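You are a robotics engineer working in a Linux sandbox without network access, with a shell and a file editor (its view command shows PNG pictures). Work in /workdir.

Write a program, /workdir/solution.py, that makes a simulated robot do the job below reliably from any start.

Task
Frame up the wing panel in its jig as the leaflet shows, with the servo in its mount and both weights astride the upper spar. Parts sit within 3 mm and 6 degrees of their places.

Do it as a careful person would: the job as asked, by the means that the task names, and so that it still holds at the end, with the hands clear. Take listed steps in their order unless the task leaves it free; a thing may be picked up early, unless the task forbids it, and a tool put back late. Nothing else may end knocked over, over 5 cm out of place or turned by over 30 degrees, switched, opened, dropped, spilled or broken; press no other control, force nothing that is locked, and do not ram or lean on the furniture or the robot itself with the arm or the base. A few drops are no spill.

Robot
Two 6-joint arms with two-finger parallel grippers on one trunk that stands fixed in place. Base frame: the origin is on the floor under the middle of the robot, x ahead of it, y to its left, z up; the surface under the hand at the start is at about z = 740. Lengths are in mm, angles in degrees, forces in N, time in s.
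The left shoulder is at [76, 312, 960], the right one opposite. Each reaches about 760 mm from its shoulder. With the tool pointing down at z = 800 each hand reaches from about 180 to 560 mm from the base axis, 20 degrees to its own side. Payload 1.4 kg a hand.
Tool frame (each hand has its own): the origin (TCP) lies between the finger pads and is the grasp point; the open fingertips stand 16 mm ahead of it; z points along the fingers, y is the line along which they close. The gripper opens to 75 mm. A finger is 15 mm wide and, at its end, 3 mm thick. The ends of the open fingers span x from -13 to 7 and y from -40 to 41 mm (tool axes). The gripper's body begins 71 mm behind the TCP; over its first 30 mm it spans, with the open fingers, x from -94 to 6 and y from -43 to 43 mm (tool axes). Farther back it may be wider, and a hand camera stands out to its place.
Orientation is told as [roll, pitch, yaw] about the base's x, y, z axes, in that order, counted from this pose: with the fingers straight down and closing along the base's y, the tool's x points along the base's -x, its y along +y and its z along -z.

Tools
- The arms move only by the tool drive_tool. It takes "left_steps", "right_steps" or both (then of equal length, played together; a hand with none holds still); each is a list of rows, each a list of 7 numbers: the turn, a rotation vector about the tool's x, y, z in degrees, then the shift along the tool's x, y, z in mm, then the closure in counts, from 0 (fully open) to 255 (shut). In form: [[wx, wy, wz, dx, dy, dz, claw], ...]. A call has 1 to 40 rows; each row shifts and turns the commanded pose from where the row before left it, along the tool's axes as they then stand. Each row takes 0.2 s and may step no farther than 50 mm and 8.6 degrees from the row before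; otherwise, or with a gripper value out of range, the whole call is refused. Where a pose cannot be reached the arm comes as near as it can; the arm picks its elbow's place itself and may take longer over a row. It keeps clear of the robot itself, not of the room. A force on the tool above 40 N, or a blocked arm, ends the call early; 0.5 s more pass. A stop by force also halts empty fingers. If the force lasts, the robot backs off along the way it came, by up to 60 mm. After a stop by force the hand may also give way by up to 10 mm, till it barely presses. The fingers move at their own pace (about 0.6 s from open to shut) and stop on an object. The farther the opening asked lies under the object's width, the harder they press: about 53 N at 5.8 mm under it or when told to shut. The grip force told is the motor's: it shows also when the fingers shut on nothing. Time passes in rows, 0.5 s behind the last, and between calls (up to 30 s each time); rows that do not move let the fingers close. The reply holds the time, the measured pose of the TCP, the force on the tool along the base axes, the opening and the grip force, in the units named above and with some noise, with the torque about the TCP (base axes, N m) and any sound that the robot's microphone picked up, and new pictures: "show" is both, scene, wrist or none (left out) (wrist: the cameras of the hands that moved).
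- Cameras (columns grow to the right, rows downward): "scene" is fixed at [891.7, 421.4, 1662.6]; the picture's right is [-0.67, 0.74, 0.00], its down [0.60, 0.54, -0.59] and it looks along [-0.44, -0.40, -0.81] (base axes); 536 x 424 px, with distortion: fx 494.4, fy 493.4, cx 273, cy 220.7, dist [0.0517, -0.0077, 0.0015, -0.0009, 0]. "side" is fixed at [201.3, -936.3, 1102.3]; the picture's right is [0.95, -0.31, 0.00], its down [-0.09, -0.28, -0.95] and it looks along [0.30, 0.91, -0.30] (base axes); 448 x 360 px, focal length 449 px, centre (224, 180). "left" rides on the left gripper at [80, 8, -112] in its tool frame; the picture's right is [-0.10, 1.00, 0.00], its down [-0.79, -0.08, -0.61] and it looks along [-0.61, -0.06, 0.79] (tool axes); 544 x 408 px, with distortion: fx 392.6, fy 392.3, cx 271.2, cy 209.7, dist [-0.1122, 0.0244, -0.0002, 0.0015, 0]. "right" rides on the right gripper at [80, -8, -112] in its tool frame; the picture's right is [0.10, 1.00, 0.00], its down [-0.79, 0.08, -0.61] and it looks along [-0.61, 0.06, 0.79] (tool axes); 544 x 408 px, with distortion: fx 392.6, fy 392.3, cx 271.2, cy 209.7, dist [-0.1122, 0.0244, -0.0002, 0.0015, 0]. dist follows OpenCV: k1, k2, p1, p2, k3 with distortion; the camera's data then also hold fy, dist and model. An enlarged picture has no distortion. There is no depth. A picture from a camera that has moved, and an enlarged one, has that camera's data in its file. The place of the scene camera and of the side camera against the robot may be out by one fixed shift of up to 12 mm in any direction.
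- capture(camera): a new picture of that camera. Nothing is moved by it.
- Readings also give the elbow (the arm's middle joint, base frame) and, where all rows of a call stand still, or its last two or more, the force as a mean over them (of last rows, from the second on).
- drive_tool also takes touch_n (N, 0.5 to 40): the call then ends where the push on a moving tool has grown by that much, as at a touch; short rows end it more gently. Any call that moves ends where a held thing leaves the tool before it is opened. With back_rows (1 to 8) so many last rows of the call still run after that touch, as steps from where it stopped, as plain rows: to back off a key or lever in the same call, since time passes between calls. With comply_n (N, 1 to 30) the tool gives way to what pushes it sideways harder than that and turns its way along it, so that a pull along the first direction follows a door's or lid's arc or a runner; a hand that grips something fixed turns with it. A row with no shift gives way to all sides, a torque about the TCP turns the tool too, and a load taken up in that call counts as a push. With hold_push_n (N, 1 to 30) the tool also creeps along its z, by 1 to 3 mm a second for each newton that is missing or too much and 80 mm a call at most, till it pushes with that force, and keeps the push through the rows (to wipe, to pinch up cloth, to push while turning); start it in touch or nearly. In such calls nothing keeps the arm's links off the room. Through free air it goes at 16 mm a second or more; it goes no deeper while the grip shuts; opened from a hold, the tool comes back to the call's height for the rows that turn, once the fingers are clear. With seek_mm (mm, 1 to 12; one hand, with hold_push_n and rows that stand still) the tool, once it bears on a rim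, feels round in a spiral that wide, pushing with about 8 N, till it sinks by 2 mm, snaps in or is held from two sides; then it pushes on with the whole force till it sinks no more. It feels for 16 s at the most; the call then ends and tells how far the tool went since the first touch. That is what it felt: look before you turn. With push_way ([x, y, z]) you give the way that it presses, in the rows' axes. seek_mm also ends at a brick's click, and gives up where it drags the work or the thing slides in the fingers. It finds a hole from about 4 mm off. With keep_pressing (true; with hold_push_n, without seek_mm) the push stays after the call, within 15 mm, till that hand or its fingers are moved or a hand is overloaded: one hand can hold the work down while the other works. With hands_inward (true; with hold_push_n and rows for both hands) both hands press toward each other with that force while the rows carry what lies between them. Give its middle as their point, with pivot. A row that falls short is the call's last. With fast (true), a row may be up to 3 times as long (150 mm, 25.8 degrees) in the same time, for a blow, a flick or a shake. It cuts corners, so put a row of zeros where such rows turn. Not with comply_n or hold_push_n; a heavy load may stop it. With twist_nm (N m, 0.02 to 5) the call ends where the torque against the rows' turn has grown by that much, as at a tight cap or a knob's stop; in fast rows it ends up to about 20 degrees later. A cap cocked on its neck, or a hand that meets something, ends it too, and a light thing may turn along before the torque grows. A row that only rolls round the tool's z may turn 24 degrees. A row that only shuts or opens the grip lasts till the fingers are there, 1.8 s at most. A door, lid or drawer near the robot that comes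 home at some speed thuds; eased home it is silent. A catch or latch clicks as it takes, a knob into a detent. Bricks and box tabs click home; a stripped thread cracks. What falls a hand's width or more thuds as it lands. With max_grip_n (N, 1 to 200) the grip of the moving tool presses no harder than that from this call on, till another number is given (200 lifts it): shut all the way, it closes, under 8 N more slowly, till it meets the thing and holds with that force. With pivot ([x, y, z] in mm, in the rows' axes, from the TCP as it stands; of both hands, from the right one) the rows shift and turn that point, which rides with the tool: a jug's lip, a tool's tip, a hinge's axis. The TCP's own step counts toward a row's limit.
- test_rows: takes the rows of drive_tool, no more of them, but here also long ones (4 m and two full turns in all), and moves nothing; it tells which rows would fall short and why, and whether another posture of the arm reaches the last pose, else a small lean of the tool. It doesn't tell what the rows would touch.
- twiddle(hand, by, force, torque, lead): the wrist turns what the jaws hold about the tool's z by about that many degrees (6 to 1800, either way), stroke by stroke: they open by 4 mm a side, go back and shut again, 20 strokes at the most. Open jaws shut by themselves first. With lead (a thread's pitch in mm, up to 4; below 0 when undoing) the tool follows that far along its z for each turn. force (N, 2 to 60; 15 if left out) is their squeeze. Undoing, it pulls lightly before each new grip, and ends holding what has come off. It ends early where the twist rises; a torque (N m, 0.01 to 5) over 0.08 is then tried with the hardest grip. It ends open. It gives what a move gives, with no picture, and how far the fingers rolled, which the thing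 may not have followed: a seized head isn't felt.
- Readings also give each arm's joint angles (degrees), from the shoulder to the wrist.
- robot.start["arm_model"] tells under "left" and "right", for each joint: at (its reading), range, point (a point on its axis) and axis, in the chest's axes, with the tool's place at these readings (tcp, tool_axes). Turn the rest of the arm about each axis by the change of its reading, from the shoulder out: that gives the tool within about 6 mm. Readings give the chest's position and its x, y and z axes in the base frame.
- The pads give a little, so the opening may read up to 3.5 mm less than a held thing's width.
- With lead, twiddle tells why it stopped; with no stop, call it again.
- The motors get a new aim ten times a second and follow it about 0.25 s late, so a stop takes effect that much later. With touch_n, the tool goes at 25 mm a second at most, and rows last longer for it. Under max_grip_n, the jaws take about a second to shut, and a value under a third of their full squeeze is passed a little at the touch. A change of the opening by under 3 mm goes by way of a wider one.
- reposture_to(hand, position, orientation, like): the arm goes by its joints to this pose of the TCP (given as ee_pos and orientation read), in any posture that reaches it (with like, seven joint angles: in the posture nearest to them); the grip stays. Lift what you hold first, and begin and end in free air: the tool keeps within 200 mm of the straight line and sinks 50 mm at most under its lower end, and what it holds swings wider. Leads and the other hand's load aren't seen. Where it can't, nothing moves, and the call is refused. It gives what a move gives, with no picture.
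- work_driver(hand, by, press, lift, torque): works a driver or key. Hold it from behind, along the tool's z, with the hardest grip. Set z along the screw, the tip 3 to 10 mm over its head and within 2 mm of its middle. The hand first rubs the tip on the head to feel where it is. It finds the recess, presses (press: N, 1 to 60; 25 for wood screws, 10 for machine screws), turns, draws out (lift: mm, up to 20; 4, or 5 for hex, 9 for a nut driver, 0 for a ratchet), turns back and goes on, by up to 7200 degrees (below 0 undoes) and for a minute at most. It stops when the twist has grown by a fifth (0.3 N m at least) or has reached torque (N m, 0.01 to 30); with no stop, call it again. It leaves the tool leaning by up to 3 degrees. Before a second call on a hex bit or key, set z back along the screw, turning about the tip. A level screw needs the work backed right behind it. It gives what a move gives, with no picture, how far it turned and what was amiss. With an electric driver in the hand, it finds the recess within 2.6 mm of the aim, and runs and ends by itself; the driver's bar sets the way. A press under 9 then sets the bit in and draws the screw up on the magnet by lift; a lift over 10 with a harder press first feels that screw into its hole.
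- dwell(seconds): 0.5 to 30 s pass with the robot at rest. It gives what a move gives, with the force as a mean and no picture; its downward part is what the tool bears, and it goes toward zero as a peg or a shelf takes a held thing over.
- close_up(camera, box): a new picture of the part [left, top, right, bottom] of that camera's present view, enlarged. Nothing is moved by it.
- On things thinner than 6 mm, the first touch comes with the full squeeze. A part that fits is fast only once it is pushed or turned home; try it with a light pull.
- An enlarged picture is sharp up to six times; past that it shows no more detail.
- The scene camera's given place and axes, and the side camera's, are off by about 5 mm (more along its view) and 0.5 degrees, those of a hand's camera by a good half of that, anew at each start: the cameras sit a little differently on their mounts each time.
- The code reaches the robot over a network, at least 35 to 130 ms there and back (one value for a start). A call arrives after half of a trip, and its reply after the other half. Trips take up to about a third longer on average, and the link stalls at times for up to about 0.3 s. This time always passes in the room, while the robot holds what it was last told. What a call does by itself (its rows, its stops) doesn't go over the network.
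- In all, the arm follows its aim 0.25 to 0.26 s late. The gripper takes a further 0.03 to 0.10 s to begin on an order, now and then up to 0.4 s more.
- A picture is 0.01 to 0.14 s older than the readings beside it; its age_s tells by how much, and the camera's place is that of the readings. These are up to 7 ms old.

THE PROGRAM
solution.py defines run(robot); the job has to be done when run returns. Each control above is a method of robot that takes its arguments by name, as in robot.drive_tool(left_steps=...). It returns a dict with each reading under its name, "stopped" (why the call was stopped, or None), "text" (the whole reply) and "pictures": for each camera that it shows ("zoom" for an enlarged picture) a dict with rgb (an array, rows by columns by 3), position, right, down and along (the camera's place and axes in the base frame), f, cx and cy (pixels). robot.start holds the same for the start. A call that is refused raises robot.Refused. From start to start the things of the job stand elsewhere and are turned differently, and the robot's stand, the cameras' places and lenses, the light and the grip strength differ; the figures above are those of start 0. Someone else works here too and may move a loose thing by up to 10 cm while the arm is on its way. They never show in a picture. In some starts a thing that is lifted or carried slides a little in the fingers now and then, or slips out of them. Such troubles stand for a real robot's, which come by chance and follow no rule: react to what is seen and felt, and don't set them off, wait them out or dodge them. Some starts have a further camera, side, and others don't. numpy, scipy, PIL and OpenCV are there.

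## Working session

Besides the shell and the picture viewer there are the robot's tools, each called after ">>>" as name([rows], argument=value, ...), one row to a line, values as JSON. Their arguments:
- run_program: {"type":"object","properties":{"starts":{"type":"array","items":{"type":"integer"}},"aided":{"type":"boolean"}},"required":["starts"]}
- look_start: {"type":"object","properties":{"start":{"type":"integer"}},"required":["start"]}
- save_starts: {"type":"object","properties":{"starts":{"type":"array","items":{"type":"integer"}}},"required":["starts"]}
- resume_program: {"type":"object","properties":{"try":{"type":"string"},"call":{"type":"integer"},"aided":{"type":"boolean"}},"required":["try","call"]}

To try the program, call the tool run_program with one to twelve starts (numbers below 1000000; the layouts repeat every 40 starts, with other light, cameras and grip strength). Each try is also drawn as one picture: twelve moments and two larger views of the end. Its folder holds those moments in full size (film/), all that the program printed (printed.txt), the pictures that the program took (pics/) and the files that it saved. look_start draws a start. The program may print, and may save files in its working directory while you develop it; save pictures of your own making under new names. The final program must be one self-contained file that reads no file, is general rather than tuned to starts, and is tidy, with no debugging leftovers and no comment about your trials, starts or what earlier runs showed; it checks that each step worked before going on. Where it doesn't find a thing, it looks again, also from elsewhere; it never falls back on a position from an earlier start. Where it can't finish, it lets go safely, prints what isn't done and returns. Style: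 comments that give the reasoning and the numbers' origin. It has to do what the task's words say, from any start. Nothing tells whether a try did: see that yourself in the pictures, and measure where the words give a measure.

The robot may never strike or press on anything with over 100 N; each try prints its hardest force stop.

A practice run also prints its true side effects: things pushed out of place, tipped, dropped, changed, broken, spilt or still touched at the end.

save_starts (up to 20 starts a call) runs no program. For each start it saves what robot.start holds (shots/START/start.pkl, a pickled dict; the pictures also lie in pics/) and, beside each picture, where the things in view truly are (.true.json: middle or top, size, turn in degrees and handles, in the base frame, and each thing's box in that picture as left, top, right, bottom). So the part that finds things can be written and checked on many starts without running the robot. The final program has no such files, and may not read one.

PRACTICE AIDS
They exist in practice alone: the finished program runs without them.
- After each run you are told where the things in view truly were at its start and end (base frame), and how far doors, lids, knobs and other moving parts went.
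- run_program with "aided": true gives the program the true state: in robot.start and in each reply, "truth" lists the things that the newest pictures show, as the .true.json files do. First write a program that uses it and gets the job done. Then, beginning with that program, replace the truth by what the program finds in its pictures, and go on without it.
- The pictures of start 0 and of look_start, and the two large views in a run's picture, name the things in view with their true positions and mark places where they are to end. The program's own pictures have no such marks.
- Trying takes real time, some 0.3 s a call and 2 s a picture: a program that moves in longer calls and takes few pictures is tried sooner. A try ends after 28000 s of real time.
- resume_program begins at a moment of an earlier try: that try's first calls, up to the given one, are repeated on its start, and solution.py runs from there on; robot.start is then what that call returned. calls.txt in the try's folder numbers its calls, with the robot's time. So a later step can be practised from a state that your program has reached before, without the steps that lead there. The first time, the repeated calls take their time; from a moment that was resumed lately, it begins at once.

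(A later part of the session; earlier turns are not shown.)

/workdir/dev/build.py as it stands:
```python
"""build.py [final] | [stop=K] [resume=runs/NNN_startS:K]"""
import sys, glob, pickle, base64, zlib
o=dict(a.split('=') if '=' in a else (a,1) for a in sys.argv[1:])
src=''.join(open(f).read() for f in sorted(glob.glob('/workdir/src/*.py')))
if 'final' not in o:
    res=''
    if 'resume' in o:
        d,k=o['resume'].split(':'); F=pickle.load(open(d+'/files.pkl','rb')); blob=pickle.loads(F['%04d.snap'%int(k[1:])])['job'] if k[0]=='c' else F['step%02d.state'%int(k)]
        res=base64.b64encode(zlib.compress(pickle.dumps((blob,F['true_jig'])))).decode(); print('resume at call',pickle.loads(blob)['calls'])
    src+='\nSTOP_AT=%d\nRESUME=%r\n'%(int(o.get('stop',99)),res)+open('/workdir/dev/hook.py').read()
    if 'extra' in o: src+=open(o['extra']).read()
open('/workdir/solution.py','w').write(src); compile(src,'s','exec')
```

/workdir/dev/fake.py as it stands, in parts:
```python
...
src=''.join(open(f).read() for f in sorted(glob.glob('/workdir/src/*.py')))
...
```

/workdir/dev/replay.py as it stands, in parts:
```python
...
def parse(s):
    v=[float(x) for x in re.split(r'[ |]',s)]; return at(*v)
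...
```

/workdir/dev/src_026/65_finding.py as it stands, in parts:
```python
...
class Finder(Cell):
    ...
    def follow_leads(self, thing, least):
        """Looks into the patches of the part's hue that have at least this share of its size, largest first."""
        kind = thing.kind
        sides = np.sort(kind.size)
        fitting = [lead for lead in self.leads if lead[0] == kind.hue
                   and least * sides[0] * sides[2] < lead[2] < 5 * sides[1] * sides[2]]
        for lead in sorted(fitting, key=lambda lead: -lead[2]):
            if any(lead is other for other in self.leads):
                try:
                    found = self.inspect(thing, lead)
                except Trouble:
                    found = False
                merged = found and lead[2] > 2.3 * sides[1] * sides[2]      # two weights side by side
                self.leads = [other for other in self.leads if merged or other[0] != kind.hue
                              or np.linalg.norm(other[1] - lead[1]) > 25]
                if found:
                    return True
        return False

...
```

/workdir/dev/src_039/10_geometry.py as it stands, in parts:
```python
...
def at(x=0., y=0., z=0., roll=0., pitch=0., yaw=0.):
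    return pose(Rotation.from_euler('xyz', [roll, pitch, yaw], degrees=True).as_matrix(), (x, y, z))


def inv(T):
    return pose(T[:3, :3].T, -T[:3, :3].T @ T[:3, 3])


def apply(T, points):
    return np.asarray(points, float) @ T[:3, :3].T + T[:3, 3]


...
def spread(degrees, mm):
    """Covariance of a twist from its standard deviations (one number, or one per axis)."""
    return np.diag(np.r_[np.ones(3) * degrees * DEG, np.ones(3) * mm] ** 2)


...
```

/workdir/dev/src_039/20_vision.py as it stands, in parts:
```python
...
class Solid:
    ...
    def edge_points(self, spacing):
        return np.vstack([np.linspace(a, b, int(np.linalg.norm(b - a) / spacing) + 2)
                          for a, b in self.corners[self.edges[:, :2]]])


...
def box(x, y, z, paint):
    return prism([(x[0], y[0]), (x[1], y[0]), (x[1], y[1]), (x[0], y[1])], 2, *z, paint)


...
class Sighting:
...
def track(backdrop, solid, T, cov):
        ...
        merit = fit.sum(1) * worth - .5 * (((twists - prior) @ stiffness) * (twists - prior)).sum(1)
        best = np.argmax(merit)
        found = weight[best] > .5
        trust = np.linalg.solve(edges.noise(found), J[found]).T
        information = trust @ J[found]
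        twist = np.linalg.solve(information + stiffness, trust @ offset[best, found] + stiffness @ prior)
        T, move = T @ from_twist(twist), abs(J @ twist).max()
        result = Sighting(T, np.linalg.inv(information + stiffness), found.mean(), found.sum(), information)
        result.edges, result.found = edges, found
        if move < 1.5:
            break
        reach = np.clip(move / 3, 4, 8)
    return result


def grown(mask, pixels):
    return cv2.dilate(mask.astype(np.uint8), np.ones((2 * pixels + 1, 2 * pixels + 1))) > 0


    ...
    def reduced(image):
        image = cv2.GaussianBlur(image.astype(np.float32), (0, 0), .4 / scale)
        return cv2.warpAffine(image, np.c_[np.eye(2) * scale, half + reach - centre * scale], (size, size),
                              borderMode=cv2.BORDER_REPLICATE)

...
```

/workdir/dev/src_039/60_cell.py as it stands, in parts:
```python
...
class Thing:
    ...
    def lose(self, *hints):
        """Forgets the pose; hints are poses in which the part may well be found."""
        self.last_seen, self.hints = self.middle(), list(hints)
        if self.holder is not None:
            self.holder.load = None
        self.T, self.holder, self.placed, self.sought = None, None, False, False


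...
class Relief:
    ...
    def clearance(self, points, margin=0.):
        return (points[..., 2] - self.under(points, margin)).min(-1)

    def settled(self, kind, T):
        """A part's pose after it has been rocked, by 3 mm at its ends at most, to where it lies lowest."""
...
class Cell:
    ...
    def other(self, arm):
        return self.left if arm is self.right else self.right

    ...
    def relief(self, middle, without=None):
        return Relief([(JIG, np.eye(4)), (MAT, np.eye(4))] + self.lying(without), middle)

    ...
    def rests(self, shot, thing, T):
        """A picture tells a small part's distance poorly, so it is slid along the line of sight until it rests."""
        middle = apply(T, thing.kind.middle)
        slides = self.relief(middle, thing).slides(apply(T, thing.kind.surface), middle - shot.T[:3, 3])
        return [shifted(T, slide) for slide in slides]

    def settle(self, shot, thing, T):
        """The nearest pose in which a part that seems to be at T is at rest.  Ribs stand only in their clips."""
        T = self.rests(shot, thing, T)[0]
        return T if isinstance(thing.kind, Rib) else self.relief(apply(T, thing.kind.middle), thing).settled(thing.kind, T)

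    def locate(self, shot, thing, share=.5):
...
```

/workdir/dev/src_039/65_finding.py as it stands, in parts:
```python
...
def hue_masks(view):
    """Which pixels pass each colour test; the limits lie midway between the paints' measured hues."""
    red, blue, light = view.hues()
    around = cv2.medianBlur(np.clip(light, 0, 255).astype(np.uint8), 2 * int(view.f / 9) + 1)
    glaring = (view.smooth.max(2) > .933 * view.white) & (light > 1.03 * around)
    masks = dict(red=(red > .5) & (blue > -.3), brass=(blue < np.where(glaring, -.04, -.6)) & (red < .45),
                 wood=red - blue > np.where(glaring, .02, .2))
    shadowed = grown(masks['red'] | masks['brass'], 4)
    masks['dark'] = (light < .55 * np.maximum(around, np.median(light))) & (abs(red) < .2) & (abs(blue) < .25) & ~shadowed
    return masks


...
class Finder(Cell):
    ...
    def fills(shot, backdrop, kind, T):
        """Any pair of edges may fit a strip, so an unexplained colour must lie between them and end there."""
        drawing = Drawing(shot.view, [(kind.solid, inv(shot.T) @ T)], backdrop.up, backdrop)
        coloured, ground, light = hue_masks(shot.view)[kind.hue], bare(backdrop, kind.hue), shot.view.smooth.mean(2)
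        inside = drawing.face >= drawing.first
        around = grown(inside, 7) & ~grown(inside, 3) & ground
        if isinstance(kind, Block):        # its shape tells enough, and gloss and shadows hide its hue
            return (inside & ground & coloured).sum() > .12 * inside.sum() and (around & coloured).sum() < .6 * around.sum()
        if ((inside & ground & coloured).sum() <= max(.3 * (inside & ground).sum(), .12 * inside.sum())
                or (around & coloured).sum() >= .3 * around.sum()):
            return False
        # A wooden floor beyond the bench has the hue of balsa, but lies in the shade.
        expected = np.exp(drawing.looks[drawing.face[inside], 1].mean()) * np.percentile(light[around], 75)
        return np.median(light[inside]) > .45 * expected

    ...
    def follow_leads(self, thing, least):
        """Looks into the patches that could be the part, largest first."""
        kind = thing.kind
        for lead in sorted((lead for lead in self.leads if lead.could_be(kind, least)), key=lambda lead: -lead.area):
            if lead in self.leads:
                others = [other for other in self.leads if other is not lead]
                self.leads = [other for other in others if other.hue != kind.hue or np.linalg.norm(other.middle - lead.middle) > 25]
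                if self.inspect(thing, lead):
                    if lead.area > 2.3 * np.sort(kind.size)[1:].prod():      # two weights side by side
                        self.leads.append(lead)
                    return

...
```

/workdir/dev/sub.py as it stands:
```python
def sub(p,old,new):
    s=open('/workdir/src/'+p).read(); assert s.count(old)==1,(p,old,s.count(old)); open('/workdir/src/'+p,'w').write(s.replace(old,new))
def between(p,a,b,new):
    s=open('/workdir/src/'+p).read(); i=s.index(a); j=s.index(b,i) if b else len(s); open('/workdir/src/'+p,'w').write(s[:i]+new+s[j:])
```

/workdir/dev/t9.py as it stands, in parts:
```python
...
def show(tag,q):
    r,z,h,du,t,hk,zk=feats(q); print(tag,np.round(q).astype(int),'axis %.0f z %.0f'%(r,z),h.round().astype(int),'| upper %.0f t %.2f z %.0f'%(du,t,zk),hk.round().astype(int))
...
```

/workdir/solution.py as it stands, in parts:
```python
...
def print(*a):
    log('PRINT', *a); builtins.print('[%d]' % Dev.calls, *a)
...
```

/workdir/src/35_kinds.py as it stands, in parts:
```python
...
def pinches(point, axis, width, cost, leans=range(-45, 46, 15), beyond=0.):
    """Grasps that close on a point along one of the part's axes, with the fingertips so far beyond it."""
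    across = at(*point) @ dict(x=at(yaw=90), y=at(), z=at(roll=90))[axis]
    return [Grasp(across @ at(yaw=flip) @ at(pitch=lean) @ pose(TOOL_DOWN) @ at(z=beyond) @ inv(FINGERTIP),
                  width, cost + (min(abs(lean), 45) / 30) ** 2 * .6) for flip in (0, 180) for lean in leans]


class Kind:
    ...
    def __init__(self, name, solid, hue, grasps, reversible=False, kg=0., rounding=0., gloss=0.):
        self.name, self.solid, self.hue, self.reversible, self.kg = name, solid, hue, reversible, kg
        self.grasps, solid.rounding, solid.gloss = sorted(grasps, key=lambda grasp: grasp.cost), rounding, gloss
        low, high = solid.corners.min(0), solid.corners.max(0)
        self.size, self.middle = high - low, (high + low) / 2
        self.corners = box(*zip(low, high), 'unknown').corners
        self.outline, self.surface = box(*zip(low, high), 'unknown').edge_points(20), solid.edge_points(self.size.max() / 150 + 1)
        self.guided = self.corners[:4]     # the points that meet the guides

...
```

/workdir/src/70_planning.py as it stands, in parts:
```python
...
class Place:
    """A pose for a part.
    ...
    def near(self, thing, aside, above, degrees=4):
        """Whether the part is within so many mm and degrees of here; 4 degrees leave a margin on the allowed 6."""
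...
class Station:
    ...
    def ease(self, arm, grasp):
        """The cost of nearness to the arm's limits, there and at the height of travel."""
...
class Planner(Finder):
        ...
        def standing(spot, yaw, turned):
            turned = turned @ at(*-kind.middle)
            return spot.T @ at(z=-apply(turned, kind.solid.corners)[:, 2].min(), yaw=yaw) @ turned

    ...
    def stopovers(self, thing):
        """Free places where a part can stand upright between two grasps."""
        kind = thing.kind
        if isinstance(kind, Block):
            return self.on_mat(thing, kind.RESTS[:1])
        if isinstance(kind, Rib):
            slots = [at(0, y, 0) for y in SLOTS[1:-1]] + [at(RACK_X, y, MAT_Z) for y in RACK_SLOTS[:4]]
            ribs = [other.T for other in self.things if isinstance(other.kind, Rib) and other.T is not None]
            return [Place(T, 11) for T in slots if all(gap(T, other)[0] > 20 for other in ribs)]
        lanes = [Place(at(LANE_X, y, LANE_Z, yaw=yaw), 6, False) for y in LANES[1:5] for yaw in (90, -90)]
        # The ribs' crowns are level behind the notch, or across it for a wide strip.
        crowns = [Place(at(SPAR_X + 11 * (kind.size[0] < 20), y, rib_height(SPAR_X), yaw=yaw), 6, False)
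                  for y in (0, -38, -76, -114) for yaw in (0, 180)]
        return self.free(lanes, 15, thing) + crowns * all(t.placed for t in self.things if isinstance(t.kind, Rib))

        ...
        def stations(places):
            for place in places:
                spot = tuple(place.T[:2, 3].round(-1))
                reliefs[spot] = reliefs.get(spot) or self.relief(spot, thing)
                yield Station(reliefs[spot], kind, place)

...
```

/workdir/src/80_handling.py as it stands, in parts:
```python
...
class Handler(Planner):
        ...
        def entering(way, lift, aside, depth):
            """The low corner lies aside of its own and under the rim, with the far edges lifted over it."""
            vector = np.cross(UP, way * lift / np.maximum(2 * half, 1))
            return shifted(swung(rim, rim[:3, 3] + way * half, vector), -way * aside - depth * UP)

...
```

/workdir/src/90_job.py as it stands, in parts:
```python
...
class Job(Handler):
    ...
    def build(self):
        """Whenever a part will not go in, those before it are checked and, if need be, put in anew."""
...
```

View /workdir/pics/m.png

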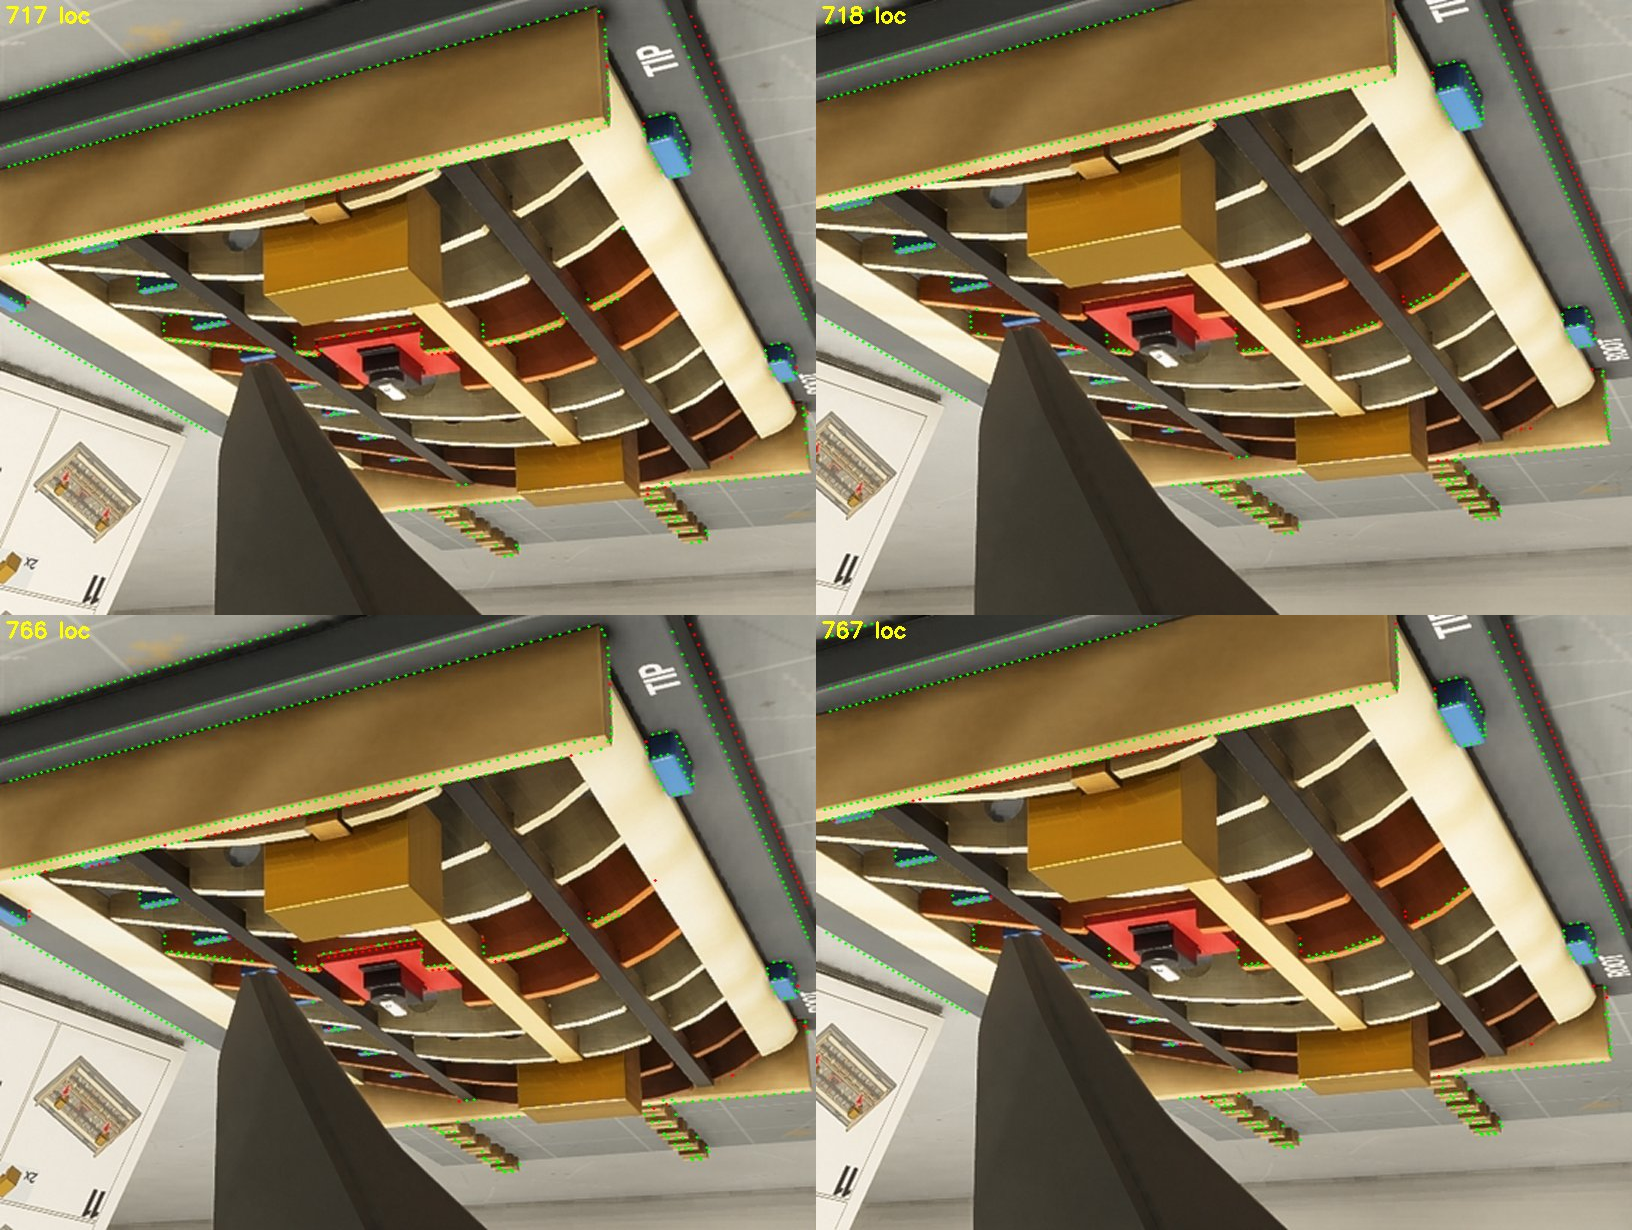

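```bash
cd /workdir && awk 'length>120 {print FILENAME":"FNR": "$0}' src/*.py; python3 dev/build.py final; python3 - <<'EOF'
import ast,re,collections
s=open('solution.py').read(); t=ast.parse(s)
names=collections.Counter(re.findall(r'[A-Za-z_]\w*',re.sub(r'#.*','',s)))
defs=set()
for n in ast.walk(t):
    if isinstance(n,(ast.FunctionDef,ast.ClassDef)): defs.add(n.name)
    if isinstance(n,ast.Name) and isinstance(n.ctx,ast.Store): defs.add(n.id)
    if isinstance(n,ast.Attribute) and isinstance(n.ctx,ast.Store): defs.add(n.attr)
    if isinstance(n,ast.arg): defs.add(n.arg)
print([d for d in defs if names[d]<2])
loads=collections.Counter(n.attr for n in ast.walk(t) if isinstance(n,ast.Attribute) and isinstance(n.ctx,ast.Load))
print('attrs never read',{n.attr for n in ast.walk(t) if isinstance(n,ast.Attribute) and isinstance(n.ctx,ast.Store) and not loads[n.attr]})
for f in ast.walk(t):
    if isinstance(f,ast.FunctionDef):
        st={n.id for n in ast.walk(f) if isinstance(n,ast.Name) and isinstance(n.ctx,ast.Store)}|{a.arg for a in f.args.args}
        ld={n.id for n in ast.walk(f) if isinstance(n,ast.Name) and isinstance(n.ctx,ast.Load)}
        if st-ld-{'_','self'}: print(f.name,st-ld-{'_','self'})
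EOF
```

```text
src/20_vision.py:387:     windows = np.lib.stride_tricks.sliding_window_view(np.array(maps + [reduced(coloured)]), (2 * reach + 1,) * 2, (1, 2))
src/35_kinds.py:33:         self.outline, self.surface = box(*zip(low, high), 'unknown').edge_points(20), solid.edge_points(self.size.max() / 150 + 1)
src/35_kinds.py:112:     [grasp for beyond, cost in ((9, 0), (3, .5), (1.5, 1.5)) for grasp in pinches((0, 0, 20), 'x', 12, cost, beyond=beyond)]
src/60_cell.py:101:         on, past = (np.argmax(np.r_[self.clearance(points + shifts[:-1, None], margin) <= 0, True]) for margin in (-1, -6))
src/60_cell.py:247:         return T if isinstance(thing.kind, Rib) else self.relief(apply(T, thing.kind.middle), thing).settled(thing.kind, T)
src/60_cell.py:277:             thing.T = self.settle(shot, thing, sighting.T) if isinstance(kind, Block) and not place.guided else sighting.T
src/60_cell.py:321:             covs = [spread([.1, degrees, .1], [mm, .15, mm]) + left * wide for (degrees, mm), wide in zip(slips, (1, 9))]
src/65_finding.py:24:     masks['dark'] = (light < .55 * np.maximum(around, np.median(light))) & (abs(red) < .2) & (abs(blue) < .25) & ~shadowed
src/65_finding.py:30:     grounds = ('unknown', 'mat') + ('plate', 'blue', 'robot') * (hue != 'dark') + ('balsa', 'spruce') * (hue in ('dark', 'red'))
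src/65_finding.py:53:         """least: the share of the part's long, narrow side that must show.  Shadows are longer and thinner than blocks."""
src/65_finding.py:85:         kind, patches = thing.kind, [patch for patch in self.patches(shot, thing.kind.hue, backdrop) if patch.area > 150]
src/65_finding.py:145:             return (inside & ground & coloured).sum() > .12 * inside.sum() and (around & coloured).sum() < .6 * around.sum()
src/65_finding.py:224:                 self.leads = [other for other in others if other.hue != kind.hue or np.linalg.norm(other.middle - lead.middle) > 25]
src/70_planning.py:53:         """Whether the tool comes enough from above and closes about level.  The limits lie between the grasps' steps."""
src/70_planning.py:164:                     places.append(Place(standing(spot, yaw, at(roll=roll * tip, pitch=pitch * tip) @ rest), 7, False, flat))
src/70_planning.py:193:             return stations(place for place in places if not place.near(thing, 70 if isinstance(kind, Block) else 10, 5))
src/80_handling.py:96:         way = max(np.array([(-1., 1, 0), (-1, -1, 0)]), key=lambda way: arm.ease(entering(way, 3.3, 3, 0) @ inv(thing.T)))
src/90_job.py:87:                 if target is arm.move.origin and isinstance(thing.kind, Block):      # it may lie otherwise than it seemed
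src/90_job.py:130:                 keep = thing if thing.holder is None and tries_left > 1 else None      # for one more try with this grasp
['run']
attrs never read {'found'}
```

```bash
cd /workdir && python3 - <<'EOF'
exec(open('dev/sub.py').read())
sub('20_vision.py','''    windows = np.lib.stride_tricks.sliding_window_view(np.array(maps + [reduced(coloured)]), (2 * reach + 1,) * 2, (1, 2))
''','''    maps = np.array(maps + [reduced(coloured)])
    windows = np.lib.stride_tricks.sliding_window_view(maps, (2 * reach + 1,) * 2, (1, 2))
''')
sub('20_vision.py','''        result.edges, result.found = edges, found
''','')
sub('35_kinds.py','''        self.corners = box(*zip(low, high), 'unknown').corners
        self.outline, self.surface = box(*zip(low, high), 'unknown').edge_points(20), solid.edge_points(self.size.max() / 150 + 1)
''','''        bounds = box(*zip(low, high), 'unknown')
        self.corners, self.outline = bounds.corners, bounds.edge_points(20)
        self.surface = solid.edge_points(self.size.max() / 150 + 1)
''')
sub('35_kinds.py','''    [grasp for beyond, cost in ((9, 0), (3, .5), (1.5, 1.5)) for grasp in pinches((0, 0, 20), 'x', 12, cost, beyond=beyond)]
''','''    [grasp for beyond, cost in ((9, 0), (3, .5), (1.5, 1.5))
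     for grasp in pinches((0, 0, 20), 'x', 12, cost, beyond=beyond)]
''')
sub('60_cell.py','''        on, past = (np.argmax(np.r_[self.clearance(points + shifts[:-1, None], margin) <= 0, True]) for margin in (-1, -6))
''','''        on, past = (np.argmax(np.r_[self.clearance(points + shifts[:-1, None], margin) <= 0, True])
                    for margin in (-1, -6))
''')
sub('60_cell.py','''        T = self.rests(shot, thing, T)[0]
        return T if isinstance(thing.kind, Rib) else self.relief(apply(T, thing.kind.middle), thing).settled(thing.kind, T)
''','''        kind, T = thing.kind, self.rests(shot, thing, T)[0]
        return T if isinstance(kind, Rib) else self.relief(apply(T, kind.middle), thing).settled(kind, T)
''')
sub('60_cell.py','''            thing.T = self.settle(shot, thing, sighting.T) if isinstance(kind, Block) and not place.guided else sighting.T
''','''            loose = isinstance(kind, Block) and not place.guided
            thing.T = self.settle(shot, thing, sighting.T) if loose else sighting.T
''')
sub('60_cell.py','''            covs = [spread([.1, degrees, .1], [mm, .15, mm]) + left * wide for (degrees, mm), wide in zip(slips, (1, 9))]
''','''            covs = [spread([.1, degrees, .1], [mm, .15, mm]) + left * wide
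                    for (degrees, mm), wide in zip(slips, (1, 9))]
''')
sub('65_finding.py','''    shadowed = grown(masks['red'] | masks['brass'], 4)
    masks['dark'] = (light < .55 * np.maximum(around, np.median(light))) & (abs(red) < .2) & (abs(blue) < .25) & ~shadowed
''','''    shadowed, grey = grown(masks['red'] | masks['brass'], 4), (abs(red) < .2) & (abs(blue) < .25)
    masks['dark'] = (light < .55 * np.maximum(around, np.median(light))) & grey & ~shadowed
''')
sub('65_finding.py','''    grounds = ('unknown', 'mat') + ('plate', 'blue', 'robot') * (hue != 'dark') + ('balsa', 'spruce') * (hue in ('dark', 'red'))
''','''    grounds = (('unknown', 'mat') + ('plate', 'blue', 'robot') * (hue != 'dark')
               + ('balsa', 'spruce') * (hue in ('dark', 'red')))
''')
sub('65_finding.py','''"""least: the share of the part's long, narrow side that must show.  Shadows are longer and thinner than blocks."""''','''"""least: the share of the part's long, narrow side that must show.  Shadows are thinner than blocks."""''')
sub('65_finding.py','''        kind, patches = thing.kind, [patch for patch in self.patches(shot, thing.kind.hue, backdrop) if patch.area > 150]
''','''        kind = thing.kind
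        patches = [patch for patch in self.patches(shot, kind.hue, backdrop) if patch.area > 150]
''')
between('65_finding.py','''        if isinstance(kind, Block):        # its shape tells enough''','''        # A wooden floor''','''        within, beyond = (inside & ground & coloured).sum(), (around & coloured).sum()
        if isinstance(kind, Block):        # its shape tells enough, and gloss and shadows hide its hue
            return within > .12 * inside.sum() and beyond < .6 * around.sum()
        if within <= max(.3 * (inside & ground).sum(), .12 * inside.sum()) or beyond >= .3 * around.sum():
            return False
''')
sub('65_finding.py','''                others = [other for other in self.leads if other is not lead]
                self.leads = [other for other in others if other.hue != kind.hue or np.linalg.norm(other.middle - lead.middle) > 25]
''','''                self.leads = [other for other in self.leads
                              if other.hue != kind.hue or np.linalg.norm(other.middle - lead.middle) > 25]
''')
sub('70_planning.py','''"""Whether the tool comes enough from above and closes about level.  The limits lie between the grasps' steps."""''','''"""Whether the tool comes from above and closes about level.  The limits lie between the grasps' steps."""''')
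sub('70_planning.py','''                    places.append(Place(standing(spot, yaw, at(roll=roll * tip, pitch=pitch * tip) @ rest), 7, False, flat))
''','''                    tipped = standing(spot, yaw, at(roll=roll * tip, pitch=pitch * tip) @ rest)
                    places.append(Place(tipped, 7, False, flat))
''')
sub('70_planning.py','''            return stations(place for place in places if not place.near(thing, 70 if isinstance(kind, Block) else 10, 5))
''','''            short = 70 if isinstance(kind, Block) else 10
            return stations(place for place in places if not place.near(thing, short, 5))
''')
sub('80_handling.py','''        way = max(np.array([(-1., 1, 0), (-1, -1, 0)]), key=lambda way: arm.ease(entering(way, 3.3, 3, 0) @ inv(thing.T)))
''','''        ways = np.array([(-1., 1, 0), (-1, -1, 0)])
        way = max(ways, key=lambda way: arm.ease(entering(way, 3.3, 3, 0) @ inv(thing.T)))
''')
sub('90_job.py','''                if target is arm.move.origin and isinstance(thing.kind, Block):      # it may lie otherwise than it seemed
                    return thing.lose()
''','''                if target is arm.move.origin and isinstance(thing.kind, Block):
                    return thing.lose()    # it may lie otherwise than it seemed
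''')
sub('90_job.py','''                keep = thing if thing.holder is None and tries_left > 1 else None      # for one more try with this grasp
''','''                keep = thing if thing.holder is None and tries_left > 1 else None      # a fresh grasp gets two tries
''')
s=open('dev/build.py').read()
s=s.replace("    res=''\n","    res=''\n    old='        if move < 1.5:\\n'; assert src.count(old)==1; src=src.replace(old,'        result.edges, result.found = edges, found\\n'+old)\n")
open('dev/build.py','w').write(s)
EOF
cat dev/dv.py | head -20; awk 'length>120 {print FILENAME":"FNR": "$0}' src/*.py; sed -n 1,30p dev/fake.py
```

```text
import numpy as np, cv2, pickle, glob, json, time, os, sys
np.set_printoptions(precision=2,suppress=True,linewidth=170)
for f in sorted(glob.glob('/workdir/src/*.py')): exec(compile(open(f).read(),f,'exec'),globals())
def overlay(view,edges_list,scale=2):
    im=cv2.resize(view.rgb.astype(np.uint8),None,fx=scale,fy=scale,interpolation=cv2.INTER_CUBIC)[...,::-1].copy()
    for s in edges_list:
        if not hasattr(s,'edges'): continue
        e=s.edges; P=view.project(e.points)
        for p,f in zip(P,s.found):
            cv2.circle(im,tuple(np.round(((p+.5)*scale-.5)*8).astype(int)),8,(0,255,0) if f else (0,0,255),-1,cv2.LINE_AA,3)
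    return im
def sheet(ims,cols,out='/workdir/pics/m.png',scale=1):
    if scale!=1: ims=[cv2.resize(i,None,fx=scale,fy=scale,interpolation=cv2.INTER_AREA) for i in ims]
    h=max(i.shape[0] for i in ims);w=max(i.shape[1] for i in ims)
    W=np.zeros((h*((len(ims)+cols-1)//cols),w*cols,3),np.uint8)
    for k,i in enumerate(ims): W[h*(k//cols):h*(k//cols)+i.shape[0],w*(k%cols):w*(k%cols)+i.shape[1]]=i
    cv2.imwrite(out,W)
class Fake:
    def __init__(s,n): s.start=pickle.load(open(f'/workdir/shots/{n}/start.pkl','rb'))
"""fake.py JX JY [seed=N] [skip=K] [drop=step:n] ... : runs solution.py (dev build) on an ideal stand-in"""
import sys, os, pickle, time
o=dict(a.split('=') for a in sys.argv[3:]); name=o.get('name','0'); os.makedirs('/workdir/runs/fake%s'%name,exist_ok=True); os.chdir('/workdir/runs/fake%s'%name)
import glob
src=''.join(open(f).read() for f in sorted(glob.glob('/workdir/src/*.py')))
exec(compile(src+'\nSTOP_AT=%d\nRESUME=""\n'%int(o.get('stop',99))+open('/workdir/dev/hook.py').read(),'solution','exec'),globals())
cv2.setNumThreads(1)
RGB=dict(unknown=(175,177,180),plate=(100,105,115),mat=(145,150,155),blue=(60,95,160),spruce=(225,190,120),balsa=(235,220,165),brown=(150,100,70),orange=(225,130,45),red=(185,45,45),brass=(205,170,50),bevel=(120,100,30),black=(35,35,37),white=(230,230,230),robot=(30,30,30))
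RGB=np.array([RGB[k] for k in PAINTS],float)
class Body:
    def __init__(s,kind,T):
        s.kind,s.T,s.hand=kind,T,None; s.pts=kind.solid.edge_points(4 if not isinstance(kind,Block) else 2)
class Sim:
    class Refused(Exception): pass
    def __init__(s,jig,bodies):
        s.start=pickle.load(open('/workdir/shots/0/start.pkl','rb')); s.jig,s.bodies,s.t=jig,bodies,0; s.cal=Calibration(); s.arms={}; s.warned=set(); s.events={}
        for side in 'left','right':
            a=s.arms[side]=Arm(s,side,s.cal); a.load=None; a.free=a.q.copy(); a.cmd=a.q.copy()
    def true(s,a,q=None): return inv(s.jig)@a.chain.pose(s.cal.true_joints(a.side,a.chain,a.q if q is None else q))
    def where(s,b): return b.T if b.hand is None else s.true(b.hand)@b.T
    def relief(s,p,without):
        key=(tuple(np.round(p[:2]/20)),id(without),tuple(round(float(b.T[:3,3].sum()),1) if not b.hand else 0 for b in s.bodies))
        if s.events.get('key')!=key:
            r=Relief([(JIG,np.eye(4)),(MAT,np.eye(4))]+[(b.kind.solid,b.T) for b in s.bodies if b is not without and not b.hand],p); r.grown[0]=cv2.erode(r.grown[0],np.ones((5,5))); s.events.update(key=key,relief=r)
        return s.events['relief']
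    def settle(s,b):
        r=s.relief(b.T[:3,3],b)
        if b.kind is TRAILING_EDGE and abs(b.T[0,3]-54)<4 and abs(b.T[1,3])<3: b.T=ON_TAILS.tipped.copy(); return
        for _,k,p in STEPS:
            for w in p.ways(k):
```

```bash
cd /workdir && sed -i "s/^exec(compile(src+/src=src.replace('        if move < 1.5:\\\\n','        result.edges, result.found = edges, found\\\\n        if move < 1.5:\\\\n')\nexec(compile(src+/" dev/fake.py && (timeout 400 python3 dev/fake.py 367 -110 name=0 > /tmp/f0.txt 2>&1 & timeout 400 python3 dev/fake.py 517 -10 name=1 > /tmp/f1.txt 2>&1; wait); tail -n 12 /tmp/f0.txt /tmp/f1.txt | cut -c1-200; grep -c PLAN runs/fake0/log.txt runs/fake1/log.txt; grep -h "PLAN.*weight" runs/fake?/log.txt | cut -c1-200; python3 dev/build.py
```

```text
==> /tmp/f0.txt <==
[512] The panel is framed up.
calls 512 pics 225 t 979 real 125
in place: 19 of 19

==> /tmp/f1.txt <==
[457] The panel is framed up.
calls 457 pics 224 t 897 real 138
in place: 19 of 19
runs/fake0/log.txt:22
runs/fake1/log.txt:22
 420  834.8/107  PLAN weight right tip [ 0.  0. 14.] from (-148.9 -14.2 16.0|0.1 0.0 0.9) to (-26.5 95.0 48.0|0.0 0.0 0.0) cost 2.1 final True open 42 42
 443  869.2/113  PLAN weight left tip [-0.7  0.  14.1] from (-145.1 310.9 16.1|0.0 10.0 12.2) to (-149.4 -15.0 16.1|0.0 10.0 0.0) cost 2.2 final False open 42 42
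 465  917.3/116  PLAN weight right tip [ 0.  0. 14.] from (-151.7 -15.4 16.0|0.1 0.0 0.3) to (-26.5 -133.0 48.0|0.0 0.0 0.0) cost 2.0 final True open 42 42
 397  808.4/124  PLAN weight left tip [-0.  -1.  12.2] from (-147.4 -8.6 12.8|-0.2 -20.0 -88.8) to (-25.0 100.9 44.7|0.0 -20.0 -90.0) cost 1.2 final True open 52 52
 418  851.7/129  PLAN weight left tip [-0.  -2.1 12.9] from (-147.8 320.8 9.2|-0.3 -44.9 -77.7) to (-25.0 -122.7 41.1|0.0 -45.0 -90.0) cost 4.7 final True open 52 52
```

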